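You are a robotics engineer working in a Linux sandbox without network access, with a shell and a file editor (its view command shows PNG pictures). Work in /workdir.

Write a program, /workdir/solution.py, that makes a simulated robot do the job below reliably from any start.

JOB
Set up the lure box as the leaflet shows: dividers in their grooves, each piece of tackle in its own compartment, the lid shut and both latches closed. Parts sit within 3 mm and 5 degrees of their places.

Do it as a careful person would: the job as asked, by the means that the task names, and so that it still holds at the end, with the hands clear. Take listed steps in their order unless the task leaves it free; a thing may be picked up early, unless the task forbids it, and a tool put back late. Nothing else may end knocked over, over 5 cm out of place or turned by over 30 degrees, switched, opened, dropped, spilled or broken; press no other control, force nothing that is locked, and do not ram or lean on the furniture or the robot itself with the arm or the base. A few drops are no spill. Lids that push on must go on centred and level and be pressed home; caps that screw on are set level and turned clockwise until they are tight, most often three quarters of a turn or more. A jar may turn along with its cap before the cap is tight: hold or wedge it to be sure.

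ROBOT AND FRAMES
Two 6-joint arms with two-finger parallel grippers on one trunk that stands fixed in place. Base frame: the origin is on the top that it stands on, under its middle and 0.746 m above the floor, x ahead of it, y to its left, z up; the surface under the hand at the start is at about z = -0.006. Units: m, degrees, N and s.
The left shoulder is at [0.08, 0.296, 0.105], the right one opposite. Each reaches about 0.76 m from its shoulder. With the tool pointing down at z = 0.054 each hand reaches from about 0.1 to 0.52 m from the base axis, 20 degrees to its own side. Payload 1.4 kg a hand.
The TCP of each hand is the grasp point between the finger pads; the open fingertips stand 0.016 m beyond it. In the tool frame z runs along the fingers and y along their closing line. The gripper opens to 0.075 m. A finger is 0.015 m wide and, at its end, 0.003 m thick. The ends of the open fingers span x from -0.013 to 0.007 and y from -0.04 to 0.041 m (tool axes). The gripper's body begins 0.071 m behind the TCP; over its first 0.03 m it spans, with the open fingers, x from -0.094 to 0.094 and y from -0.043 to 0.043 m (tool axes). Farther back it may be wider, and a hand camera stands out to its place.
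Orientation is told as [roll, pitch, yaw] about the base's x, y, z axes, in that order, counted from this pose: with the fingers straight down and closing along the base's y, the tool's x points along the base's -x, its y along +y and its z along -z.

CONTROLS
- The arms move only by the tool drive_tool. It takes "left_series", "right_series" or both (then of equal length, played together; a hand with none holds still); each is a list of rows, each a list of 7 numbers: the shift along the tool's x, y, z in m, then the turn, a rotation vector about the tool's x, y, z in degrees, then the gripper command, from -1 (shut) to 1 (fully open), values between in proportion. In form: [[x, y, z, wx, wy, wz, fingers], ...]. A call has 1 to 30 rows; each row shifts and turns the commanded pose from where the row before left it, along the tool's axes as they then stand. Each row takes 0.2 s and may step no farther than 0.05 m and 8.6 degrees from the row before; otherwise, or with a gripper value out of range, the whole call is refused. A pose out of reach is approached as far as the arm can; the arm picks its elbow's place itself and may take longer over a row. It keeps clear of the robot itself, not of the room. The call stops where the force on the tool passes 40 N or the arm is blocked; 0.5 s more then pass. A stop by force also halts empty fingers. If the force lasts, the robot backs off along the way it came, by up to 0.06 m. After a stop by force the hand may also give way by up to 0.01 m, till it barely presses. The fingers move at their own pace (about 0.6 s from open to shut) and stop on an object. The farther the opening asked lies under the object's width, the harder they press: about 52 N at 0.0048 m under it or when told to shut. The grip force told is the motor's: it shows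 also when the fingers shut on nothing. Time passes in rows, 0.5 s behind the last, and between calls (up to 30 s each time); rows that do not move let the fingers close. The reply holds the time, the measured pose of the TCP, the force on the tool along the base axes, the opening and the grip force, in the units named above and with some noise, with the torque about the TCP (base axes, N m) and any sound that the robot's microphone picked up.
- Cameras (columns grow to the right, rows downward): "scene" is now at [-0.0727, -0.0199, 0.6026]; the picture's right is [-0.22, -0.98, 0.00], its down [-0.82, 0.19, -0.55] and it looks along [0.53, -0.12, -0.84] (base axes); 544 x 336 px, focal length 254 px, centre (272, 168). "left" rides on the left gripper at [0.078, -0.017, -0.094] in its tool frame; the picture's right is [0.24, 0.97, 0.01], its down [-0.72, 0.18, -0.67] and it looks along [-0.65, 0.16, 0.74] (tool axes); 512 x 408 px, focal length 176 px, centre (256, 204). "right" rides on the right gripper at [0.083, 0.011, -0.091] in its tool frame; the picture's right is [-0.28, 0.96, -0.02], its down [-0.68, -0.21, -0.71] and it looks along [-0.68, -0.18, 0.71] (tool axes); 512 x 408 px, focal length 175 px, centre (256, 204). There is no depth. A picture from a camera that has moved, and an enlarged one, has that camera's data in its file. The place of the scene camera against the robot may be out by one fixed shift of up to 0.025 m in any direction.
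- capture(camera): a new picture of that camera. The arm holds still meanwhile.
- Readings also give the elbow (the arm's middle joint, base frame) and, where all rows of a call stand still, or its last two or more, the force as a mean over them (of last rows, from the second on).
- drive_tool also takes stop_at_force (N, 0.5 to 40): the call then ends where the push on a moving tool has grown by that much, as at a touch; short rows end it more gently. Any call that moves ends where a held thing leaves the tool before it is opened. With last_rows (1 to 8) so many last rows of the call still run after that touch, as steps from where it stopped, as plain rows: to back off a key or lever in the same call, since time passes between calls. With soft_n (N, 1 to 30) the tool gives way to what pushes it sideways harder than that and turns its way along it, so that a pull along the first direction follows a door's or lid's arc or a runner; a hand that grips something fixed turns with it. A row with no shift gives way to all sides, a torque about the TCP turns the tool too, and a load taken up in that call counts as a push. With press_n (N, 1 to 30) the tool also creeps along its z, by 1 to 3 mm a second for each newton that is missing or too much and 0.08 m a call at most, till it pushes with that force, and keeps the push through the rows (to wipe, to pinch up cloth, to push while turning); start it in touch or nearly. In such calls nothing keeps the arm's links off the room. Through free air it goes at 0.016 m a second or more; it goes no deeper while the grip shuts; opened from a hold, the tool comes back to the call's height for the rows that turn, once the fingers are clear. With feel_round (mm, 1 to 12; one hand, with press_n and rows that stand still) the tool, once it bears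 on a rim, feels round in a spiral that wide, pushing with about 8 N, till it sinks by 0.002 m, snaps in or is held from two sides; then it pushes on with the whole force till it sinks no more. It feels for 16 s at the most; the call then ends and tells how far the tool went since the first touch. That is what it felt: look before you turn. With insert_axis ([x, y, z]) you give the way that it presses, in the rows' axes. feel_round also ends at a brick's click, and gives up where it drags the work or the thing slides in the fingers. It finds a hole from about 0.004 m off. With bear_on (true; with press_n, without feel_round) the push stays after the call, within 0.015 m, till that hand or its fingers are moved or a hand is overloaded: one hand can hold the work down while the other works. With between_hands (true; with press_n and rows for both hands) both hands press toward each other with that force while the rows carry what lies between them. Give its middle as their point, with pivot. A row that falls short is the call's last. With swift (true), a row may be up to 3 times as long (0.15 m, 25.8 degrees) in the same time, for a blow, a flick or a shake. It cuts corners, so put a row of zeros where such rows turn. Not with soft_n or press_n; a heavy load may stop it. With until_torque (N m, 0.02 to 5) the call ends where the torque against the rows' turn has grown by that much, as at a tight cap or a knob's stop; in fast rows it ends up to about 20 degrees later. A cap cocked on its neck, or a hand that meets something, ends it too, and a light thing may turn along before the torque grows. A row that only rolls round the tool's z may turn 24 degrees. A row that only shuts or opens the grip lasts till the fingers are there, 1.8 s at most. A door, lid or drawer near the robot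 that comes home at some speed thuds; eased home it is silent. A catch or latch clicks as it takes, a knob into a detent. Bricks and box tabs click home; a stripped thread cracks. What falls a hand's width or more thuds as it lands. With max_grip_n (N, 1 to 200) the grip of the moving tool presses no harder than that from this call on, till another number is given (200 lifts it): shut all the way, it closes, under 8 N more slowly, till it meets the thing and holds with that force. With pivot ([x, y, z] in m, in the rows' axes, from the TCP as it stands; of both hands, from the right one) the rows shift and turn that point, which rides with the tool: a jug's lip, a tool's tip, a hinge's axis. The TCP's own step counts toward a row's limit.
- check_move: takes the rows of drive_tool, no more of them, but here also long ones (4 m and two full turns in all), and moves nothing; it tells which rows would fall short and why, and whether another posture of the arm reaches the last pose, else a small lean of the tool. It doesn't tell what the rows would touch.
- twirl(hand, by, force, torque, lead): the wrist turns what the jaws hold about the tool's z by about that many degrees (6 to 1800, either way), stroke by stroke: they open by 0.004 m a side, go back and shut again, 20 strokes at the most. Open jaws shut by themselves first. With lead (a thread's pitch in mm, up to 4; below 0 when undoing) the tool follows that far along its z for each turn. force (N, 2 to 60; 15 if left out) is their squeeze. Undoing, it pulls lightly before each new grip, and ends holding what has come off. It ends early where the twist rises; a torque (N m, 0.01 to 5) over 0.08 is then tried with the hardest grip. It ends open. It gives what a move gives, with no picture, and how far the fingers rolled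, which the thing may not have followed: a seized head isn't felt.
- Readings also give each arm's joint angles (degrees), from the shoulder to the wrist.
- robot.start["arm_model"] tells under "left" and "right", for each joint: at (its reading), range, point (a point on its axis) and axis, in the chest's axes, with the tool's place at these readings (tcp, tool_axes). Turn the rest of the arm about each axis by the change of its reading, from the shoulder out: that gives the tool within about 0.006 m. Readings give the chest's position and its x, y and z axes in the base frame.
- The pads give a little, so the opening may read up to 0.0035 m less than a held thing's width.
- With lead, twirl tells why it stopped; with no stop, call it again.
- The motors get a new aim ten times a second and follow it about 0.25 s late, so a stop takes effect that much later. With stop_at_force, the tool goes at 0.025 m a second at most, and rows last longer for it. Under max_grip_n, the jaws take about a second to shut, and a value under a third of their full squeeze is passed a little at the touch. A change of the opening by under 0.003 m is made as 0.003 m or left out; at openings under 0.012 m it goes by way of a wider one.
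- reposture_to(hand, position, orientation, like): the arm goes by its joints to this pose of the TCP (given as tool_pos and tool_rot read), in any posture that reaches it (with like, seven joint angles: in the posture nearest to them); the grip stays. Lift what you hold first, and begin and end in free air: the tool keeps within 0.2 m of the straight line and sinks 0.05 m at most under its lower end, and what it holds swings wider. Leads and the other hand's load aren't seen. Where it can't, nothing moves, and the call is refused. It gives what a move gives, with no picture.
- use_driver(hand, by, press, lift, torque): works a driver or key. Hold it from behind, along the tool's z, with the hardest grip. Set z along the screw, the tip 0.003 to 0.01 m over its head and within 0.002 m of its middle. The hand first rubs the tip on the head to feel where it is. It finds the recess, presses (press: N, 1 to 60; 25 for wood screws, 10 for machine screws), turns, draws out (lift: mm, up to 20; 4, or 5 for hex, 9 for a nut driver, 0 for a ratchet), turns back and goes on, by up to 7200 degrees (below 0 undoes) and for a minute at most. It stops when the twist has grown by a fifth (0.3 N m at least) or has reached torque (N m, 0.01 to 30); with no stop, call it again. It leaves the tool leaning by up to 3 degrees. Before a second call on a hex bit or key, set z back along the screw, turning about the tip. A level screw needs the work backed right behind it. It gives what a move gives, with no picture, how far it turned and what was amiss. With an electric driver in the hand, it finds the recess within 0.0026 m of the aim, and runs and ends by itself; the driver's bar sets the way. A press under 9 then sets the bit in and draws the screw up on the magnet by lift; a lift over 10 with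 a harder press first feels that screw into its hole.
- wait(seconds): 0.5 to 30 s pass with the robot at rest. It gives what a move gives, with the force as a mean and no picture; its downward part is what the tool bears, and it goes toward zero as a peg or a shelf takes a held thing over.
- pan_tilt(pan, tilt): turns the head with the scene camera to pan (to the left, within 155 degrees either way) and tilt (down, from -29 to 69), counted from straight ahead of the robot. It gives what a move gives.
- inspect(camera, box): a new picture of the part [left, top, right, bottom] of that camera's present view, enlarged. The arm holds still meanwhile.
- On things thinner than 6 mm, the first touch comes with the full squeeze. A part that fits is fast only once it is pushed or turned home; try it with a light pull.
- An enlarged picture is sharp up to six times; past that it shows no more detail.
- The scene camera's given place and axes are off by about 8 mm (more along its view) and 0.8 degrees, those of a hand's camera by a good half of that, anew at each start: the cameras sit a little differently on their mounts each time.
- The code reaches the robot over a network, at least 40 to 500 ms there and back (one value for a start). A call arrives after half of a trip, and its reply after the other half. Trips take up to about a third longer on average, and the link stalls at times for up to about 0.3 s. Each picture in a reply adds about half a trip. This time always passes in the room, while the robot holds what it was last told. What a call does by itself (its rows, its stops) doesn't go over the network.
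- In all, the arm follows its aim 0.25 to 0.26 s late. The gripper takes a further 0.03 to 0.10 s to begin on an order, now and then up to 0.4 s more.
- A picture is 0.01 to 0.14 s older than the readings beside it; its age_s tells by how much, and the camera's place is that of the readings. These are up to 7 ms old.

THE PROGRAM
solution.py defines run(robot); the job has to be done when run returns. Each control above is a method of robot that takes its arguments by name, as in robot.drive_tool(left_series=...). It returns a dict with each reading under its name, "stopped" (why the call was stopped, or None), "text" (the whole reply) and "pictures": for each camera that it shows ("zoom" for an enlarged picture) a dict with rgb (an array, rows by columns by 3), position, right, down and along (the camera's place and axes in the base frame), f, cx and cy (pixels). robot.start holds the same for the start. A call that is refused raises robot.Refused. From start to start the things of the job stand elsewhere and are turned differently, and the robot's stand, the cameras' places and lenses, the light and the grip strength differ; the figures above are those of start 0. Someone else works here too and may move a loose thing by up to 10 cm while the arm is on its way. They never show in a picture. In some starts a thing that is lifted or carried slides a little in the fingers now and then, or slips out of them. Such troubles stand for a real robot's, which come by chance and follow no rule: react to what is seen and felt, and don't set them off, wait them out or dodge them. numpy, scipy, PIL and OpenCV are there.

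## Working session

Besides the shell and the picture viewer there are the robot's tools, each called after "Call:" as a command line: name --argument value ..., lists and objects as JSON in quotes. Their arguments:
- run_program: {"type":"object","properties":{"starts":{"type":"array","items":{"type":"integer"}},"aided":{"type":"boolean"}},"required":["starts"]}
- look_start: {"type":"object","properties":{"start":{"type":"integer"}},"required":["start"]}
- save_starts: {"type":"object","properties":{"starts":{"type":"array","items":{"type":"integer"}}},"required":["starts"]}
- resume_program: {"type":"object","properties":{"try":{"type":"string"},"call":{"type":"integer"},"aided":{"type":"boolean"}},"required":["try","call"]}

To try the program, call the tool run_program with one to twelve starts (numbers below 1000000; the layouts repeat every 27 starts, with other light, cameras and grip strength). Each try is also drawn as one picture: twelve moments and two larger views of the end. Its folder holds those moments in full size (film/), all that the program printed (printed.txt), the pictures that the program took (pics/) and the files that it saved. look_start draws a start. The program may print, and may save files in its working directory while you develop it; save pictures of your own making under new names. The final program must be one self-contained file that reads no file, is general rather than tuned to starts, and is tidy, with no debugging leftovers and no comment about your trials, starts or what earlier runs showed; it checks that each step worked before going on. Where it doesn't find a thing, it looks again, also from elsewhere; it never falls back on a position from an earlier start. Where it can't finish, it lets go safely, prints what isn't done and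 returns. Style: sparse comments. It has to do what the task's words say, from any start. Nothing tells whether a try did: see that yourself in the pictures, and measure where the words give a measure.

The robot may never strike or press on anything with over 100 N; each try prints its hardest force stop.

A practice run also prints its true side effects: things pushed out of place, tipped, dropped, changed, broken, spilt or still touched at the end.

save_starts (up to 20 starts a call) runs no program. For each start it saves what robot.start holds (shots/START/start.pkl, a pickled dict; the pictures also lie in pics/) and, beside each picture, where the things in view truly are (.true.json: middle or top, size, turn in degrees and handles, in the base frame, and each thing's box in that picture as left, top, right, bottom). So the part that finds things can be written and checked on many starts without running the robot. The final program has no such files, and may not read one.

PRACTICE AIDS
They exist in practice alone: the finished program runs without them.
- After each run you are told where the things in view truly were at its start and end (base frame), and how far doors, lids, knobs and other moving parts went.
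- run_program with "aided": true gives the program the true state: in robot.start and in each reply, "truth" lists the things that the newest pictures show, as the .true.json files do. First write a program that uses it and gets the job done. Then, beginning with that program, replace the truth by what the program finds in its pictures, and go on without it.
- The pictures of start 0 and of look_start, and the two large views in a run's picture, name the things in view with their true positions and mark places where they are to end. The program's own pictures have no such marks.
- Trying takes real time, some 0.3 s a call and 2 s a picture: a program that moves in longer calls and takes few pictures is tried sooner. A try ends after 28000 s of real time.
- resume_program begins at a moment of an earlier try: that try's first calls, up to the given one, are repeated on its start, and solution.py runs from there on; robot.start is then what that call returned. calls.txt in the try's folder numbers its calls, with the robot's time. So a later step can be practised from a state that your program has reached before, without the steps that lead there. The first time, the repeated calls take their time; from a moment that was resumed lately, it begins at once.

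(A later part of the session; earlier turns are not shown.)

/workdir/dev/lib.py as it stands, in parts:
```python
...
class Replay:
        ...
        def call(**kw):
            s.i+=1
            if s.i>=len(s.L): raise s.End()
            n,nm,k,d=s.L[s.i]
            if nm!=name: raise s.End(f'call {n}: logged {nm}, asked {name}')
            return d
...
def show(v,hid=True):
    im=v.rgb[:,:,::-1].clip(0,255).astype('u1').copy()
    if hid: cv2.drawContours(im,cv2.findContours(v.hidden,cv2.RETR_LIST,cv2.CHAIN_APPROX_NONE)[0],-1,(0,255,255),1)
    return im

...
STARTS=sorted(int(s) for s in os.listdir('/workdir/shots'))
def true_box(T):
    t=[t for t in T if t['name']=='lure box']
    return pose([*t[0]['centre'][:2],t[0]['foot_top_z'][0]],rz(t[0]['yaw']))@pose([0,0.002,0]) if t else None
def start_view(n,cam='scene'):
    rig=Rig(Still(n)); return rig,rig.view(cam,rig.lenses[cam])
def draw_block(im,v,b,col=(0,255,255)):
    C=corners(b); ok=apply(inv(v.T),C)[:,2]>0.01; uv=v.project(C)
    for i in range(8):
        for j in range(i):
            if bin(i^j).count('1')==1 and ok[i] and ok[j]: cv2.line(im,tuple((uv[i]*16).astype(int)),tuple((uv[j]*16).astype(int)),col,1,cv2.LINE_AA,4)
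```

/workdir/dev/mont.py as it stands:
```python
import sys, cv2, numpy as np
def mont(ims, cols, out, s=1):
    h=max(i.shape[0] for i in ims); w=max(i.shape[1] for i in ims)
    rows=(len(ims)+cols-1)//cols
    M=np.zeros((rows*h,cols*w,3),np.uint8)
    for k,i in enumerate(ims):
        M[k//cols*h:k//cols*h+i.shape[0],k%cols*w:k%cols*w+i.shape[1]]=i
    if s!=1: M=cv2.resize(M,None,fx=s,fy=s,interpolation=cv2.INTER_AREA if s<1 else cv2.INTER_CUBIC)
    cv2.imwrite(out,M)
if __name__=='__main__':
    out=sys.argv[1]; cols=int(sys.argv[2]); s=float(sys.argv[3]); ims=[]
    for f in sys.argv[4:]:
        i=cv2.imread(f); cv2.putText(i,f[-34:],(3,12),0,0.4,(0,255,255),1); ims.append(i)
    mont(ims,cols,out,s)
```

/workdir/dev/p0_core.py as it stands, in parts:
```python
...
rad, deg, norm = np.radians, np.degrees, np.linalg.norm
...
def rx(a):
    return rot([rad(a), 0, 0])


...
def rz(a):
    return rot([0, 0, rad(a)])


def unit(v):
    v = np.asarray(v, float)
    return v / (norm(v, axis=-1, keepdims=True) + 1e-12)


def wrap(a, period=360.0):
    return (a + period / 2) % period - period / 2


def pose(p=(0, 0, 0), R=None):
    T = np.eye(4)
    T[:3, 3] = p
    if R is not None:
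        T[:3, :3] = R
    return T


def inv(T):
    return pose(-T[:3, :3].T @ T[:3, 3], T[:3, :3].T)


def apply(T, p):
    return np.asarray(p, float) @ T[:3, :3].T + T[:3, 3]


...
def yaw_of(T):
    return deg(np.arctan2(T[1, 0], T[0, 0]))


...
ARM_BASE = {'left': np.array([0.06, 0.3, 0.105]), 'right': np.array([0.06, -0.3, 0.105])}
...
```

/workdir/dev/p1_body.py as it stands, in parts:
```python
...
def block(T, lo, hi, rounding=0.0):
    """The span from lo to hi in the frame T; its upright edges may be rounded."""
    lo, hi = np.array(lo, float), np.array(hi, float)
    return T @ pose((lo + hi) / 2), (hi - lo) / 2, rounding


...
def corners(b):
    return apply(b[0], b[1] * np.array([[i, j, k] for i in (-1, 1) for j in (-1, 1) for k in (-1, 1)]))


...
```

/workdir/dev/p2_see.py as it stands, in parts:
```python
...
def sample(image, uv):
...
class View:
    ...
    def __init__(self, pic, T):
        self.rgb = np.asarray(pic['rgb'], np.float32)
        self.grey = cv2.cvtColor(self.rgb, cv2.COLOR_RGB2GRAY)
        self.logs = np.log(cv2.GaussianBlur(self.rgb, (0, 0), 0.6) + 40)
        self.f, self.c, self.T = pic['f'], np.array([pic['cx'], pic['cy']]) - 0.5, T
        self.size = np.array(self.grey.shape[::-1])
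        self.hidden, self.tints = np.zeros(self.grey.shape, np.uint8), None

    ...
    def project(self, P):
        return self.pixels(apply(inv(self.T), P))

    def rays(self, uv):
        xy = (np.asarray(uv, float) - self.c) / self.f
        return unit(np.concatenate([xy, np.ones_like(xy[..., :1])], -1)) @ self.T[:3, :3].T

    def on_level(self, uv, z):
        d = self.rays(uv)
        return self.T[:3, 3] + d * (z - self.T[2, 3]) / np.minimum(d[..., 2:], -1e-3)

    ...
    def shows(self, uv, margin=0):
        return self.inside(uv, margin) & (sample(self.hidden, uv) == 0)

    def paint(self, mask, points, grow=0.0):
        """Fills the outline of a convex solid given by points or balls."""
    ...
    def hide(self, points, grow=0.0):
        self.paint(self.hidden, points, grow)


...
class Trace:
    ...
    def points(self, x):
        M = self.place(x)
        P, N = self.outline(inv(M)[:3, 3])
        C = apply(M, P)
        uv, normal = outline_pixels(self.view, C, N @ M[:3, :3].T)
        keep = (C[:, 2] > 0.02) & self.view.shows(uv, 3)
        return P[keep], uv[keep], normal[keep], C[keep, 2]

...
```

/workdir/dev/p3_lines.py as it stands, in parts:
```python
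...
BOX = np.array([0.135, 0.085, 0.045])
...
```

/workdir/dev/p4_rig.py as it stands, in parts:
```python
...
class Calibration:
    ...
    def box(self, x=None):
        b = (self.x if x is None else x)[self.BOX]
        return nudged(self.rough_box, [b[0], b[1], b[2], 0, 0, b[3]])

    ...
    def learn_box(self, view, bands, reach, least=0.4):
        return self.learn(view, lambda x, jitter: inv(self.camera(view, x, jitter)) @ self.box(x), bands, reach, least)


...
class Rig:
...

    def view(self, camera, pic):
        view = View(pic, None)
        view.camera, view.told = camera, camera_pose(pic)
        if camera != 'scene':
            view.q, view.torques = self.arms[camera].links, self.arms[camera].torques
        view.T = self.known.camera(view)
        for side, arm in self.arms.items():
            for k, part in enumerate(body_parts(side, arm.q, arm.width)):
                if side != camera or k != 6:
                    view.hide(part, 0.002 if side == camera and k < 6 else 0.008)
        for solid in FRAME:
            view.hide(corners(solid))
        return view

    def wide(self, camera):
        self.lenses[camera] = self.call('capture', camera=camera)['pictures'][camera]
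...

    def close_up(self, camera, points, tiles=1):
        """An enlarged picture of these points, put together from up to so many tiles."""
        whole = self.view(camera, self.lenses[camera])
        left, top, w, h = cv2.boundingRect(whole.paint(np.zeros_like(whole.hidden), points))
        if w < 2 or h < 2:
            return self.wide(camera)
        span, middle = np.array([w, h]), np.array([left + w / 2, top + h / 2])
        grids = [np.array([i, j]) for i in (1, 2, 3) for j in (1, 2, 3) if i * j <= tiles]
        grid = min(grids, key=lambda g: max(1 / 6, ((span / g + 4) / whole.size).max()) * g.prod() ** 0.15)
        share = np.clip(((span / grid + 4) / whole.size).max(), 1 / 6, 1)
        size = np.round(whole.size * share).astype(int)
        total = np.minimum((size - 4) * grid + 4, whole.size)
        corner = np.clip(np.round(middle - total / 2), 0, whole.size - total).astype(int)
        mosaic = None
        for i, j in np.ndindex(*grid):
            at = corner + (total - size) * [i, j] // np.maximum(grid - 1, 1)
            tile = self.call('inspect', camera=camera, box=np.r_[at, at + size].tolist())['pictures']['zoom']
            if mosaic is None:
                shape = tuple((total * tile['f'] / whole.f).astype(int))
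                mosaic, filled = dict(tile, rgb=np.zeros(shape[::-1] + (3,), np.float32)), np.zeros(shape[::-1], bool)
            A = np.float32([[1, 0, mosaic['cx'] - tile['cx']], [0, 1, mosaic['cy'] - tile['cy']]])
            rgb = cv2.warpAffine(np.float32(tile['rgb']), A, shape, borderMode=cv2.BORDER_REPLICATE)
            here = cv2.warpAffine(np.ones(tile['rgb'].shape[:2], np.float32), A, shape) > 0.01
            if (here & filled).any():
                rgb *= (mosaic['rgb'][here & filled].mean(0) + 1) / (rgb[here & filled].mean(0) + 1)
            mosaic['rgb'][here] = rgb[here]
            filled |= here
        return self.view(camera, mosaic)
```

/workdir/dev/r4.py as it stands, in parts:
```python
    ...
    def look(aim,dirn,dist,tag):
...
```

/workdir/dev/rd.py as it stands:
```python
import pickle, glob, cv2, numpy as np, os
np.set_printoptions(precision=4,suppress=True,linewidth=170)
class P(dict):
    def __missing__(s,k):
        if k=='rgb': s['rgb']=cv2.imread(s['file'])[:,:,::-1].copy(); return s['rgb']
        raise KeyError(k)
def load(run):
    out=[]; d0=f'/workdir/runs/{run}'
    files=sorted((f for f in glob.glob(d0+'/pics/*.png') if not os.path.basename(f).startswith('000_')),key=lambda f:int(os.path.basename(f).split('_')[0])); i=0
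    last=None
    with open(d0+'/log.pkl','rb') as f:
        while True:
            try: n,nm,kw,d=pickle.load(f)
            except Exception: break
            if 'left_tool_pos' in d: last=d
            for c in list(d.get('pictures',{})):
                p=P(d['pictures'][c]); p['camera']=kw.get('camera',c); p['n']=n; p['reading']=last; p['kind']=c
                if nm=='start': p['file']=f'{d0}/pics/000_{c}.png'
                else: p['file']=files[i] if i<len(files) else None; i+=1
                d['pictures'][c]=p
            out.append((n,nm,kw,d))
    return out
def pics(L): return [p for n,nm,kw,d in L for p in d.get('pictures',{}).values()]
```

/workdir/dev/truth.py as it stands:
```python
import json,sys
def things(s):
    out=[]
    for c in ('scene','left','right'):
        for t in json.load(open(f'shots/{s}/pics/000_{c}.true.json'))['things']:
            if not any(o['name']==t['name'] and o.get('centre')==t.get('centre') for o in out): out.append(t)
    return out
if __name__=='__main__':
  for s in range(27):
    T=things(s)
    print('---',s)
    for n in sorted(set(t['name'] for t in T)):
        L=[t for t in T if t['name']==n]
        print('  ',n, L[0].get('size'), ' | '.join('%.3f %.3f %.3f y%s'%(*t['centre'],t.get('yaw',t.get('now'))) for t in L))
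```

View /workdir/pics/a.png

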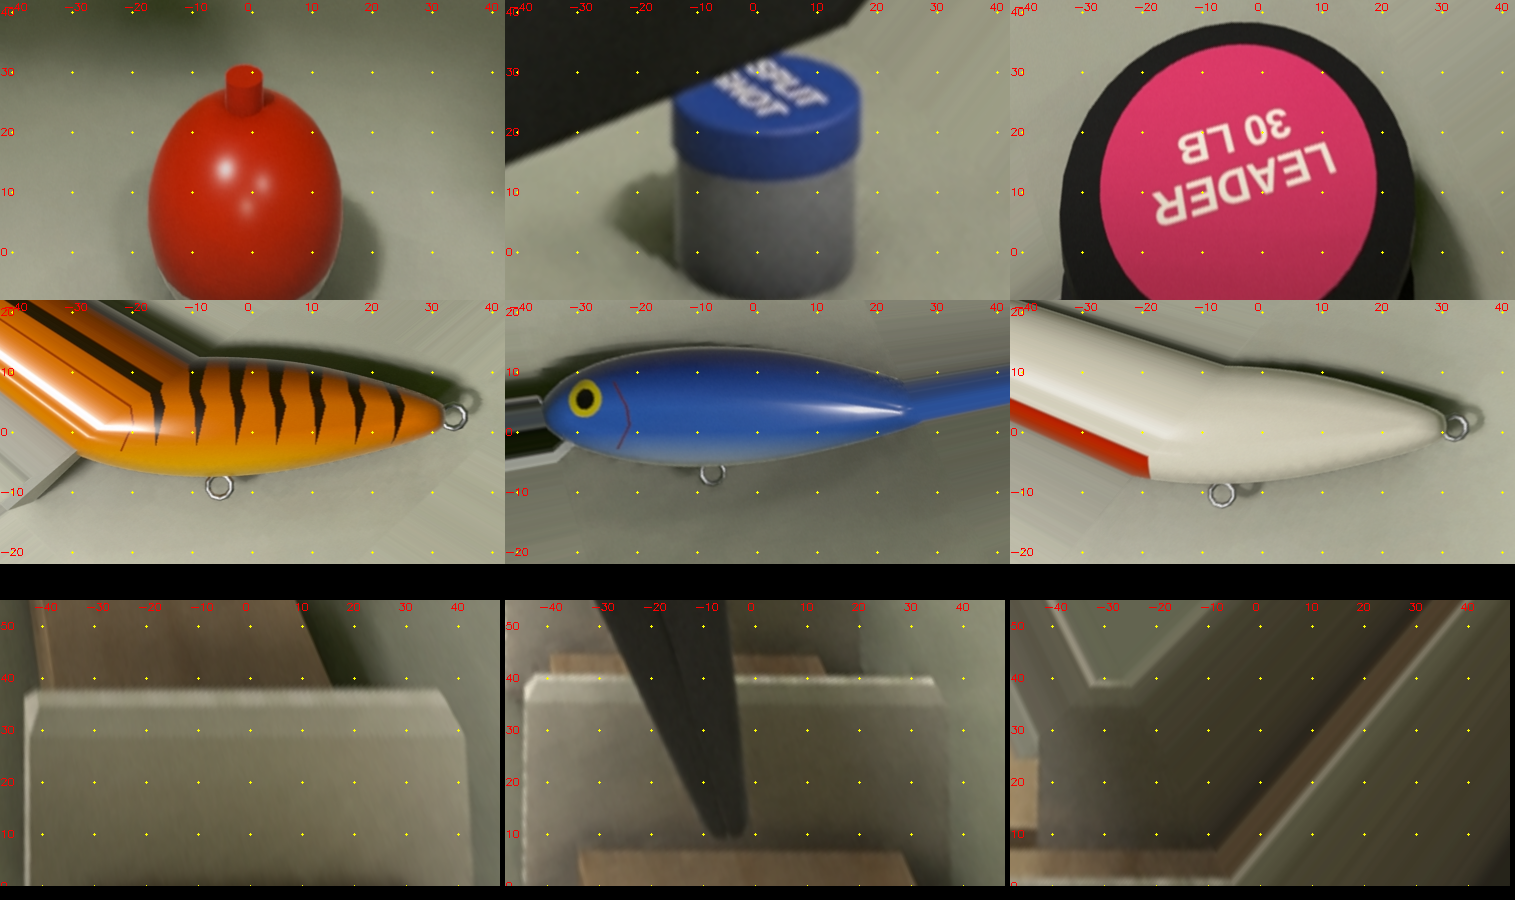

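```bash
cd /workdir && cat > dev/p5_find.py <<'E'

# ---------------------------------------------------------------- colours

HUES = {'red': (3, 11), 'orange': (29, 13), 'yellow': (51, 9), 'blue': (218, 17), 'purple': (268, 20), 'pink': (332, 15)}


def ramp(x, a, b):
    return np.clip((x - a) / (b - a), 0, 1)


def table_colour(view):
    """The colour of the table top: that of the lighter, plain and pale parts of the picture."""
    rgb, grey = view.rgb[::3, ::3], cv2.blur(view.grey, (3, 3))[::3, ::3]
    uv = np.dstack(np.meshgrid(np.arange(0, view.size[0], 3), np.arange(0, view.size[1], 3)))
    plain = ndimage.maximum_filter(grey, 3) < 1.12 * ndimage.minimum_filter(grey, 3) + 3
    good = plain & (view.hidden[::3, ::3] == 0) & (rgb.min(2) > 0.6 * rgb.max(2)) & (view.rays(uv)[..., 2] < -0.4)
    good = good if good.sum() > 30 else np.ones_like(good)
    return np.median(rgb[good & (grey >= 0.65 * np.percentile(grey[good], 90))], axis=0) + 1


def layer(view, name):
    """How much each pixel has the named colour or look, mostly from 0 to 1. The table counts as white."""
    if name not in view.layers:
        view.layers[name] = np.float32(new_layer(view, name))
    return view.layers[name]


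def new_layer(view, name):
    if name == 'hsv':
        return cv2.cvtColor(np.float32((cv2.GaussianBlur(view.rgb, (0, 0), 0.7) + 3) / view.white), cv2.COLOR_RGB2HSV)
    hue, saturation, light = cv2.split(layer(view, 'hsv'))

    def near(middle, width):
        return ramp(np.abs(wrap(hue - middle)), 1.4 * width, 0.7 * width)

    if name in HUES:
        return near(*HUES[name]) * ramp(saturation, *((0.15, 0.4) if 180 < HUES[name][0] < 300 else (0.28, 0.55))) * ramp(light, 0.12, 0.3)
    if name == 'green':
        return near(155, 35) * ramp(saturation, 0.07, 0.14) * ramp(saturation, 0.55, 0.4) * ramp(light, 0.95, 0.7)
    if name == 'olive':
        return near(80, 28) * ramp(saturation, 0.2, 0.35)
    if name == 'wood':
        return near(30, 18) * ramp(saturation, 0.1, 0.2) * ramp(saturation, 0.65, 0.52)
    if name == 'pale':
        return ramp(saturation, 0.25, 0.16) * ramp(light, 0.35, 0.5)
    if name == 'light':
        return np.log(np.clip(light, 0.2, 2))
    if name == 'busy':
        rough = cv2.morphologyEx(cv2.GaussianBlur(layer(view, 'light'), (0, 0), view.f / 600), cv2.MORPH_GRADIENT,
                                 np.ones((int(view.f / 120) * 2 + 1,) * 2))
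        return ramp(rough, 0.12, 0.25)
    if name == 'plain':
        return layer(view, 'pale') * (1 - layer(view, 'busy'))
    if name == 'slats':
        return layer(view, 'busy') * np.maximum(layer(view, 'pale'), layer(view, 'wood'))
    if name == 'ridge':
        return np.tanh(8 * (layer(view, 'light') - cv2.GaussianBlur(layer(view, 'light'), (0, 0), view.f / 250)))
    raise KeyError(name)


# ---------------------------------------------------------------- searching with marks

def lattice(xs, ys, zs):
    return np.stack(np.meshgrid(xs, ys, zs, indexing='ij'), -1).reshape(-1, 3).astype(float)


def ring(radius, z, n=12):
    a = np.arange(n) * 2 * np.pi / n
    return np.c_[radius * np.cos(a), radius * np.sin(a), np.full(n, z)]


def gather(views, name, P, unseen=0.0):
    """A layer's mean value at points of the scene over the views that show them."""
    total, count = np.zeros(P.shape[:-1]), np.zeros(P.shape[:-1])
    for view in views:
        uv = np.clip(view.project(P), -9, 9999)
        seen = view.shows(uv)
        total += sample(layer(view, name), uv) * seen
        count += seen
    return np.where(count > 0, total / np.maximum(count, 1), unseen)


def seeds(views, name, z, allowed, most=500):
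    """Points at the height z where the views have this look."""
    P = np.vstack([view.on_level(np.argwhere((layer(view, name) > 0.5) & (view.hidden == 0))[:, ::-1], z) for view in views])
    P = P[allowed(P)]
    for cell in (0.003, 0.006, 0.012, 0.024, 0.048):
        P = P[np.unique(np.round(P[:, :2] / cell) @ [1, 1e4], return_index=True)[1]]
        if len(P) <= most:
            break
    return P


def spot(views, score, starts, z, turns, size, anchor=(0, 0), spread=0.01):
    """The pose on the table z that scores best, and its score.

    score(read) rates many poses at once; read(layer, points, unseen) gives the layer at points of the thing.
    The search begins with the thing's anchor at each of the starts, in so many turns.
    """
    rng = np.random.default_rng(0)

    def placed(X, points):
        c, s = np.cos(X[:, 2:]), np.sin(X[:, 2:])
        x, y = points[:, 0] - anchor[0], points[:, 1] - anchor[1]
        return np.dstack([X[:, :1] + c * x - s * y, X[:, 1:2] + s * x + c * y, 0 * c + z + points[:, 2]])

    if not len(starts):
        return None, -1.0
    X = np.repeat(np.asarray(starts, float), turns, axis=0)
    X[:, 2] = (np.arange(len(X)) + np.repeat(rng.random(len(starts)), turns)) * 2 * np.pi / turns * (turns > 1)
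    step = np.array([spread, spread, min(np.pi / turns, 2 * spread / size) * (turns > 1)])
    for keep in (60, 40, 25, 15, 10, 6, 4, 3, 1):
        values = score(lambda name, points, unseen=0.0: gather(views, name, placed(X, points), unseen))
        best = X[np.argsort(-values)[:keep]]
        X = np.vstack([best, best[np.arange(360) % len(best)] + rng.normal(size=(360, 3)) * step])
        step *= 0.68
    return pose(placed(best, np.zeros((1, 3)))[0, 0], rz(deg(best[0, 2]))), values.max()


def box_score(read):
    """A dark green oblong with two orange latches at its front."""
    inside = lattice(np.linspace(-0.128, 0.128, 7), np.linspace(-0.078, 0.078, 5), [0.003, 0.043])
    outside = np.vstack([lattice([-0.16, 0.16], [-0.06, 0, 0.06], [0.02]), lattice([-0.12, -0.04, 0.04, 0.12], [-0.11, 0.11], [0.02])])
    latches = lattice([-0.085, -0.065, 0.065, 0.085], [-0.098, -0.11], [0.028])
    return read('green', inside, 0.35).mean(1) - 0.6 * read('green', outside, 0.1).mean(1) + 0.4 * read('orange', latches, 0.3).mean(1)


def wall_score(read):
    along = np.linspace(-0.8, 0.8, 40)
    wall = read('olive', lattice(along, [0.012, 0.05], [0]), 0.1)
    return (wall * (1 - read('olive', lattice(along, [-0.012, -0.05], [0]), 0.1))).mean(1)


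LEAFLET = pose(R=rx(-31.3))
LEAFLET_SIZE = (0.218, 0.302)
LEAFLET_PANELS = np.array([[-106, 51, 50, 29, 100], [103, 49, 52, 33, 100], [-160, 207, 22, 14, 100], [48, 210, 50, 24, 55],
                           [-56, 141, 43, 25, 45], [49, 141, 43, 25, 40], [-160, 118, 22, 13, 50], [-57, 207, 22, 13, 50],
                           [152, 208, 22, 13, 50], [-65, 287, 142, 9, 50]]) / 1000


def leaflet_score(read):
    """The likeness to a white card with the leaflet's dark panels."""
    P = lattice(np.linspace(-0.228, 0.228, 24), [0], np.linspace(0.007, 0.311, 17))
    x, z, wide, high, dark = LEAFLET_PANELS.T
    shade = ((abs(P[:, :1] - x) < wide) & (abs(P[:, 2:] - z) < high)) @ dark + 0.04 * (abs(P[:, ::2]) > LEAFLET_SIZE).any(1)
    light = read('light', apply(LEAFLET, P), np.nan)
    seen = np.isfinite(light)
    count = seen.sum(1, keepdims=True) + 1e-6
    light = (np.nan_to_num(light) - np.nansum(light, 1, keepdims=True) / count) * seen
    return -unit(light) @ unit(shade - shade.mean())


RACK = np.array([0.1, 0.03, 0.018])
SLOTS = (np.arange(6) - 2.5) * 0.034
DIVIDER = np.array([0.0015, 0.0395, 0.039])
SLOT_FLOOR = 0.006


def rack_score(read):
    """A patch of pale slats and wood on the plain table."""
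    inside = lattice(np.linspace(-0.09, 0.09, 10), [-0.03, -0.01, 0.01, 0.03], [0.015, 0.04])
    outside = np.vstack([lattice([-0.15, 0.15], [-0.03, 0, 0.03], [0.02]), lattice(SLOTS, [-0.075, 0.075], [0.02])])
    return (read('slats', inside, 0.3).mean(1) + 0.6 * read('plain', outside, 0.6).mean(1) +
            np.minimum(read('wood', inside).mean(1), 0.15) - 0.6)


def slots_score(read):
    """The light top edges of six dividers."""
    top = SLOT_FLOOR + DIVIDER[2]
    edges = read('ridge', lattice(SLOTS, np.linspace(-0.034, 0.034, 7), [top - 0.001]))
    return edges.mean(1) - 0.3 * read('ridge', lattice(SLOTS, [-0.046, 0.046], [top - 0.001])).mean(1) + rack_score(read)


def round_score(colour, radius, z):
    def score(read):
        inside = np.vstack([ring(0.8 * radius, z), ring(0.4 * radius, z, 5)])
        around_it = ring(1.5 * radius + 0.004, z, 16)
        return (read(colour, inside, 0.3).mean(1) - 3 * read(colour, around_it).mean(1) -
                0.4 * (1 - read('pale', ring(radius + 0.028, 0.01), 0.8).mean(1)))
    return score


def bait_score(colour):
    def score(read):
        flanks = np.vstack([lattice([-0.02, -0.007, 0.007, 0.02], [-0.02, 0.02], [0.009]), lattice([-0.041, 0.041], [0], [0.009])])
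        bare = 0.4 * (1 - read('pale', flanks * [1.4, 1.7, 1], 0.8).mean(1))
        if colour != 'white':
            body = np.vstack([lattice(np.linspace(-0.028, 0.028, 9), [0], [0.01]), lattice([-0.012, 0, 0.012], [-0.006, 0.006], [0.01])])
            return read(colour, body, 0.3).mean(1) - 1.5 * read(colour, flanks).mean(1) - bare
        head = read('red', lattice([-0.026, -0.021], [-0.004, 0, 0.004], [0.01]), 0.2).mean(1)
        along = np.linspace(-0.011, 0.021, 5)
        body, sides = lattice(along, [-0.002, 0.002], [0.012]), lattice(along, [-0.013, 0.013], [0.006])
        relief = np.clip(read('light', body) - read('light', sides), -0.3, 0.3).mean(1)
        return head * (0.3 + 0.4 * read('pale', body, 0.5).mean(1) + 1.5 * relief) - 2 * read('red', np.vstack([flanks, sides])).mean(1) - bare
    return score
E
python3 - <<'E'
s=open('/workdir/dev/p2_see.py').read()
s=s.replace("self.hidden, self.tints = np.zeros(self.grey.shape, np.uint8), None","self.hidden, self.layers, self.white = np.zeros(self.grey.shape, np.uint8), {}, None")
open('/workdir/dev/p2_see.py','w').write(s)
s=open('/workdir/dev/p4_rig.py').read()
s=s.replace("""    def view(self, camera, pic):""","""    def view(self, camera, pic, white=None):""")
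s=s.replace("""            view.hide(corners(solid))
        return view
""","""            view.hide(corners(solid))
        view.white = table_colour(view) if white is None else white
        return view
""")
a=s.index("    def close_up(")
s=s[:a]+'''    def close_up(self, whole, points, tiles=1):
        """An enlarged picture of these points in the latest wide view, put together from up to so many tiles."""
        left, top, w, h = cv2.boundingRect(whole.paint(np.zeros_like(whole.hidden), points))
        span, middle = np.array([w, h]), np.array([left + w / 2, top + h / 2])
        grids = [np.array([i, j]) for i in (1, 2, 3) for j in (1, 2, 3) if i * j <= tiles]
        grid = min(grids, key=lambda g: max(1 / 6, ((span / g + 2) / whole.size).max()) * g.prod() ** 0.15)
        share = max(((span / grid + 2) / whole.size).max(), 1 / 6)
        if min(w, h) < 2 or share > 0.85:
            return whole
        size = np.round(whole.size * share).astype(int)
        total = np.minimum((size - 2) * grid + 2, whole.size)
        corner = np.clip(np.round(middle - total / 2), 0, whole.size - total).astype(int)
        mosaic = None
        for i, j in np.ndindex(*grid):
            at = corner + (total - size) * [i, j] // np.maximum(grid - 1, 1)
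            tile = self.call('inspect', camera=whole.camera, box=np.r_[at, at + size].tolist())['pictures']['zoom']
            gain = (whole.rgb[at[1]:at[1] + size[1], at[0]:at[0] + size[0]].mean((0, 1)) + 1) / (np.mean(tile['rgb'], (0, 1)) + 1)
            if mosaic is None:
                shape = tuple((total * tile['f'] / whole.f).astype(int))
                mosaic = dict(tile, rgb=np.zeros(shape[::-1] + (3,), np.float32))
            A = np.float32([[1, 0, mosaic['cx'] - tile['cx']], [0, 1, mosaic['cy'] - tile['cy']]])
            here = cv2.warpAffine(np.ones(tile['rgb'].shape[:2], np.float32), A, shape) > 0.01
            mosaic['rgb'][here] = cv2.warpAffine(np.float32(tile['rgb'] * gain), A, shape, borderMode=cv2.BORDER_REPLICATE)[here]
        view = self.view(whole.camera, mosaic, whole.white)
        view.T = whole.T
        return view
'''
open('/workdir/dev/p4_rig.py','w').write(s)
E
cat > /tmp/a.py <<'E'
import sys; sys.path.insert(0,'/workdir/dev')
from lib import *
import time
ims=[]; out=[]
for s in list(range(108,135))+[136,139,146]:
    rig,v=start_view(s); B=true_box(truth.things(s)); t=time.time(); K=rig.known
    near=lambda P: (norm(P[:,:2]-[0.2,-.1],axis=1)<0.9)&(P[:,0]>-0.1)
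    T,a=spot([v],box_score,seeds([v],'green',0.02,near,150),-.006,16,0.13,spread=0.02); K.rough_box=T
    q=K.learn_box(v,box_bands,0.015,0.33); z=K.box()[2,3]; t1=time.time()
    W,aw=spot([v],wall_score,seeds([v],'olive',z,lambda P:norm(P[:,:2]-T[:2,3],axis=1)<0.6,200),z,24,0.5,spread=0.03); t2=time.time()
    F,af=spot([v],leaflet_score,seeds([v],'busy',z+.044,lambda P:(norm(P[:,:2]-T[:2,3],axis=1)<0.7)&(abs(apply(inv(W),P)[:,1]+.2)<0.25),600),z,18,0.2,(-.106,.026),0.015); t3=time.time()
    out.append((s,a,q,aw,af,*apply(inv(W),F[:3,3])[1:2],wrap(yaw_of(F)-yaw_of(W))))
    im=show(v,False); draw_block(im,v,block(K.box(),BOX*[-1,-1,0],BOX)); draw_block(im,v,block(W,[-.5,0,0],[.5,0,0]),(0,0,255)); draw_block(im,v,block(F@LEAFLET,[-.218,0,0],[.218,0,.302]),(255,0,0)); ims.append(im)
print(t1-t,t2-t1,t3-t2); print(np.array(out).round(2).T)
mont(ims,6,'pics/a.png',0.6)
E
time python3 /tmp/a.py
```

```text
Traceback (most recent call last):
  File "/tmp/a.py", line 12, in <module>
    out.append((s,a,q,aw,af,*apply(inv(W),F[:3,3])[1:2],wrap(yaw_of(F)-yaw_of(W))))
                                          ~^^^^^^
TypeError: 'NoneType' object is not subscriptable

real	0m8.992s
user	0m9.332s
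sys	0m1.364s
```

View /workdir/pics/a.png

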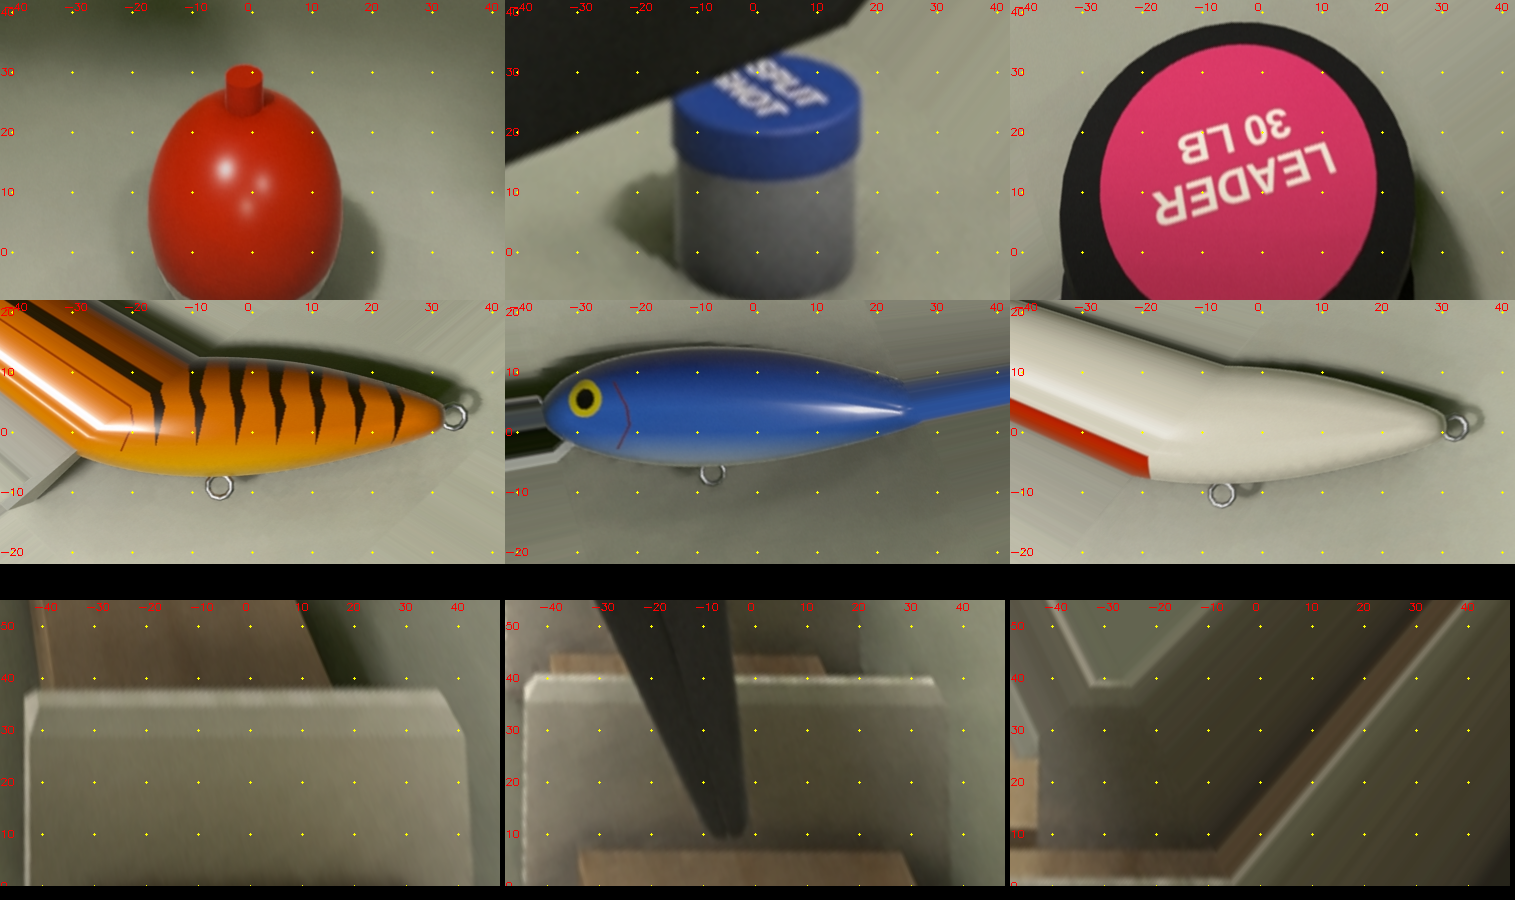

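```bash
cd /workdir && sed -i 's/    out.append((s,a,q,aw/    F=pose() if F is None else F\n    out.append((s,a,q,aw/' /tmp/a.py && time python3 /tmp/a.py
```

```text
0.13595271110534668 0.05745196342468262 0.19165539741516113
[[ 108.    109.    110.    111.    112.    113.    114.    115.    116.    117.    118.    119.    120.    121.    122.    123.    124.    125.    126.    127.
   128.    129.    130.    131.    132.    133.    134.    136.    139.    146.  ]
 [   1.28    0.71    1.29    1.18    1.26    1.31    1.26    1.23    1.34    1.3     1.29    1.31    1.31    1.06    1.23    1.29    1.3     1.24    1.08    1.27
     1.22    1.26    1.19    1.34    1.37    1.17    1.14    0.82    1.18    1.34]
 [   0.58    0.19    0.46    0.51    0.46    0.46    0.52    0.5     0.5     0.43    0.48    0.58    0.47    0.44    0.57    0.51    0.47    0.42    0.56    0.48
     0.59    0.5     0.33    0.43    0.57    0.55    0.52    0.6     0.46    0.51]
 [   0.48    0.43    0.5     0.48    0.39    0.58    0.4     0.37    0.43    0.43    0.46    0.62    0.37    0.49    0.39    0.47    0.42    0.46    0.44    0.43
     0.41    0.44    0.52    0.52    0.38    0.37    0.49    0.45    0.4     0.53]
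 [   0.7     0.36    0.67    0.76    0.48    0.39    0.33    0.62    0.64    0.74    0.77    0.77    0.65   -1.      0.34    0.62    0.76    0.75    0.79    0.77
     0.75    0.65    0.35    0.76    0.8     0.43    0.78    0.36    0.37    0.32]
 [  -0.31   -0.05   -0.35   -0.21   -0.1    -0.21   -0.29   -0.26   -0.33   -0.32   -0.31   -0.23   -0.37    0.98    0.11   -0.29   -0.3    -0.39   -0.46   -0.27
    -0.28   -0.29   -0.01   -0.29   -0.21   -0.09   -0.28   -0.5    -0.26    0.15]
 [   3.42 -114.81  -17.67   -0.17 -134.03   -1.24  -53.15   -2.45    3.3     2.53   -1.29    5.35  -14.3   -58.74   45.95    0.57    0.87   -2.41   -1.11    5.12
    -3.48  -12.16  127.64   -2.12   -0.52 -118.21    3.94  -62.18   27.67  135.54]]
real	0m18.237s
user	0m19.624s
sys	0m2.227s
```

View /workdir/pics/a.png

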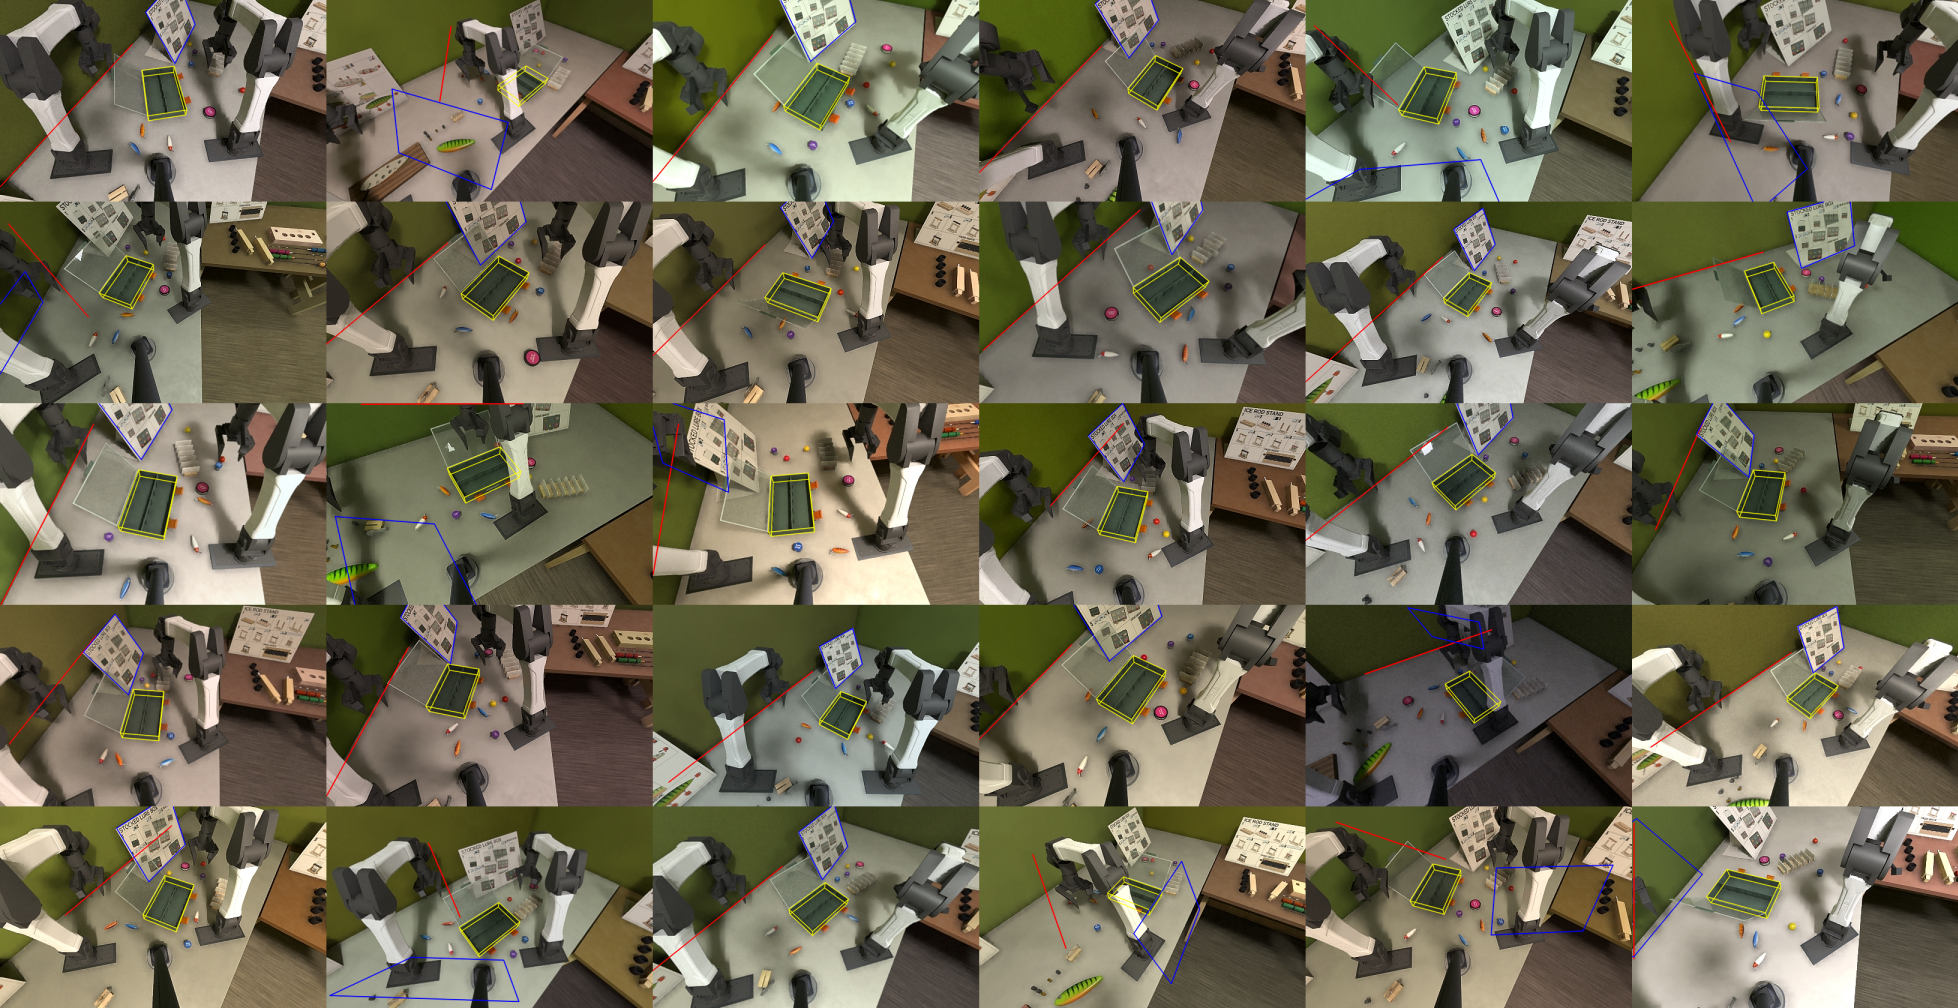

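```bash
cd /workdir && python3 - <<'E'
s=open('dev/p5_find.py').read()
s=s.replace("""    wall = read('olive', lattice(along, [0.012, 0.05], [0]), 0.1)
    return (wall * (1 - read('olive', lattice(along, [-0.012, -0.05], [0]), 0.1))).mean(1)""","""    return (read('olive', lattice(along, [0.012, 0.05], [0])) * read('pale', lattice(along, [-0.012, -0.05], [0]))).mean(1)""")
open('dev/p5_find.py','w').write(s)
E
cat > /tmp/b.py <<'E'
import sys; sys.path.insert(0,'/workdir/dev')
from lib import *
seen=set()
for s in STARTS:
    T=truth.things(s); o=[]
    for t in T:
        if any(k in t['name'] for k in('bobber','tub','spool','crank')):
            d=[np.hypot(*(np.array(t['centre'][:2])-ARM_BASE[k][:2])) for k in('right','left')]
            if min(d)>0.585 or ('crank' in t['name'] and d[0]>0.47): o.append('%s %.3f/%.2f'%(t['name'].split()[-1],*d))
    key=(s%27,len(o),o[0][:-6] if o else '')
    if o and key not in seen: print(s,s%27,'; '.join(o))
    seen.add(key)
E
python3 /tmp/b.py
```

```text
0 0 bobber 0.649/0.85
1 1 crankbait 0.559/0.22
4 4 crankbait 0.506/0.14
5 5 bobber 0.674/0.80
6 6 crankbait 0.480/0.17
7 7 crankbait 0.556/0.31
8 8 spool 0.587/0.86; crankbait 0.507/0.20
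10 10 bobber 0.595/0.89; crankbait 0.530/0.18
12 12 bobber 0.670/0.82
14 14 tub 0.590/0.86
15 15 crankbait 0.479/0.38; crankbait 0.480/0.18
16 16 crankbait 0.499/0.26
17 17 crankbait 0.547/0.34; crankbait 0.572/0.23
20 20 tub 0.588/0.83; spool 0.659/0.94
23 23 bobber 0.602/0.98
24 24 crankbait 0.526/0.16
25 25 crankbait 0.522/0.27; crankbait 0.600/0.17
26 26 bobber 0.585/0.93; spool 0.609/1.00
28 1 bobber 0.745/1.30; tub 0.736/1.32; spool 0.757/1.29; crankbait 0.480/0.87; crankbait 0.516/0.80
109 1 tub 0.736/1.32; spool 0.757/1.29; crankbait 0.480/0.87; crankbait 0.516/0.80
118 10 bobber 0.644/1.03; bobber 0.683/0.99; crankbait 0.503/0.28
122 14 bobber 0.598/0.68; tub 0.687/0.61
125 17 spool 0.666/0.94
146 11 bobber 0.601/1.04
```

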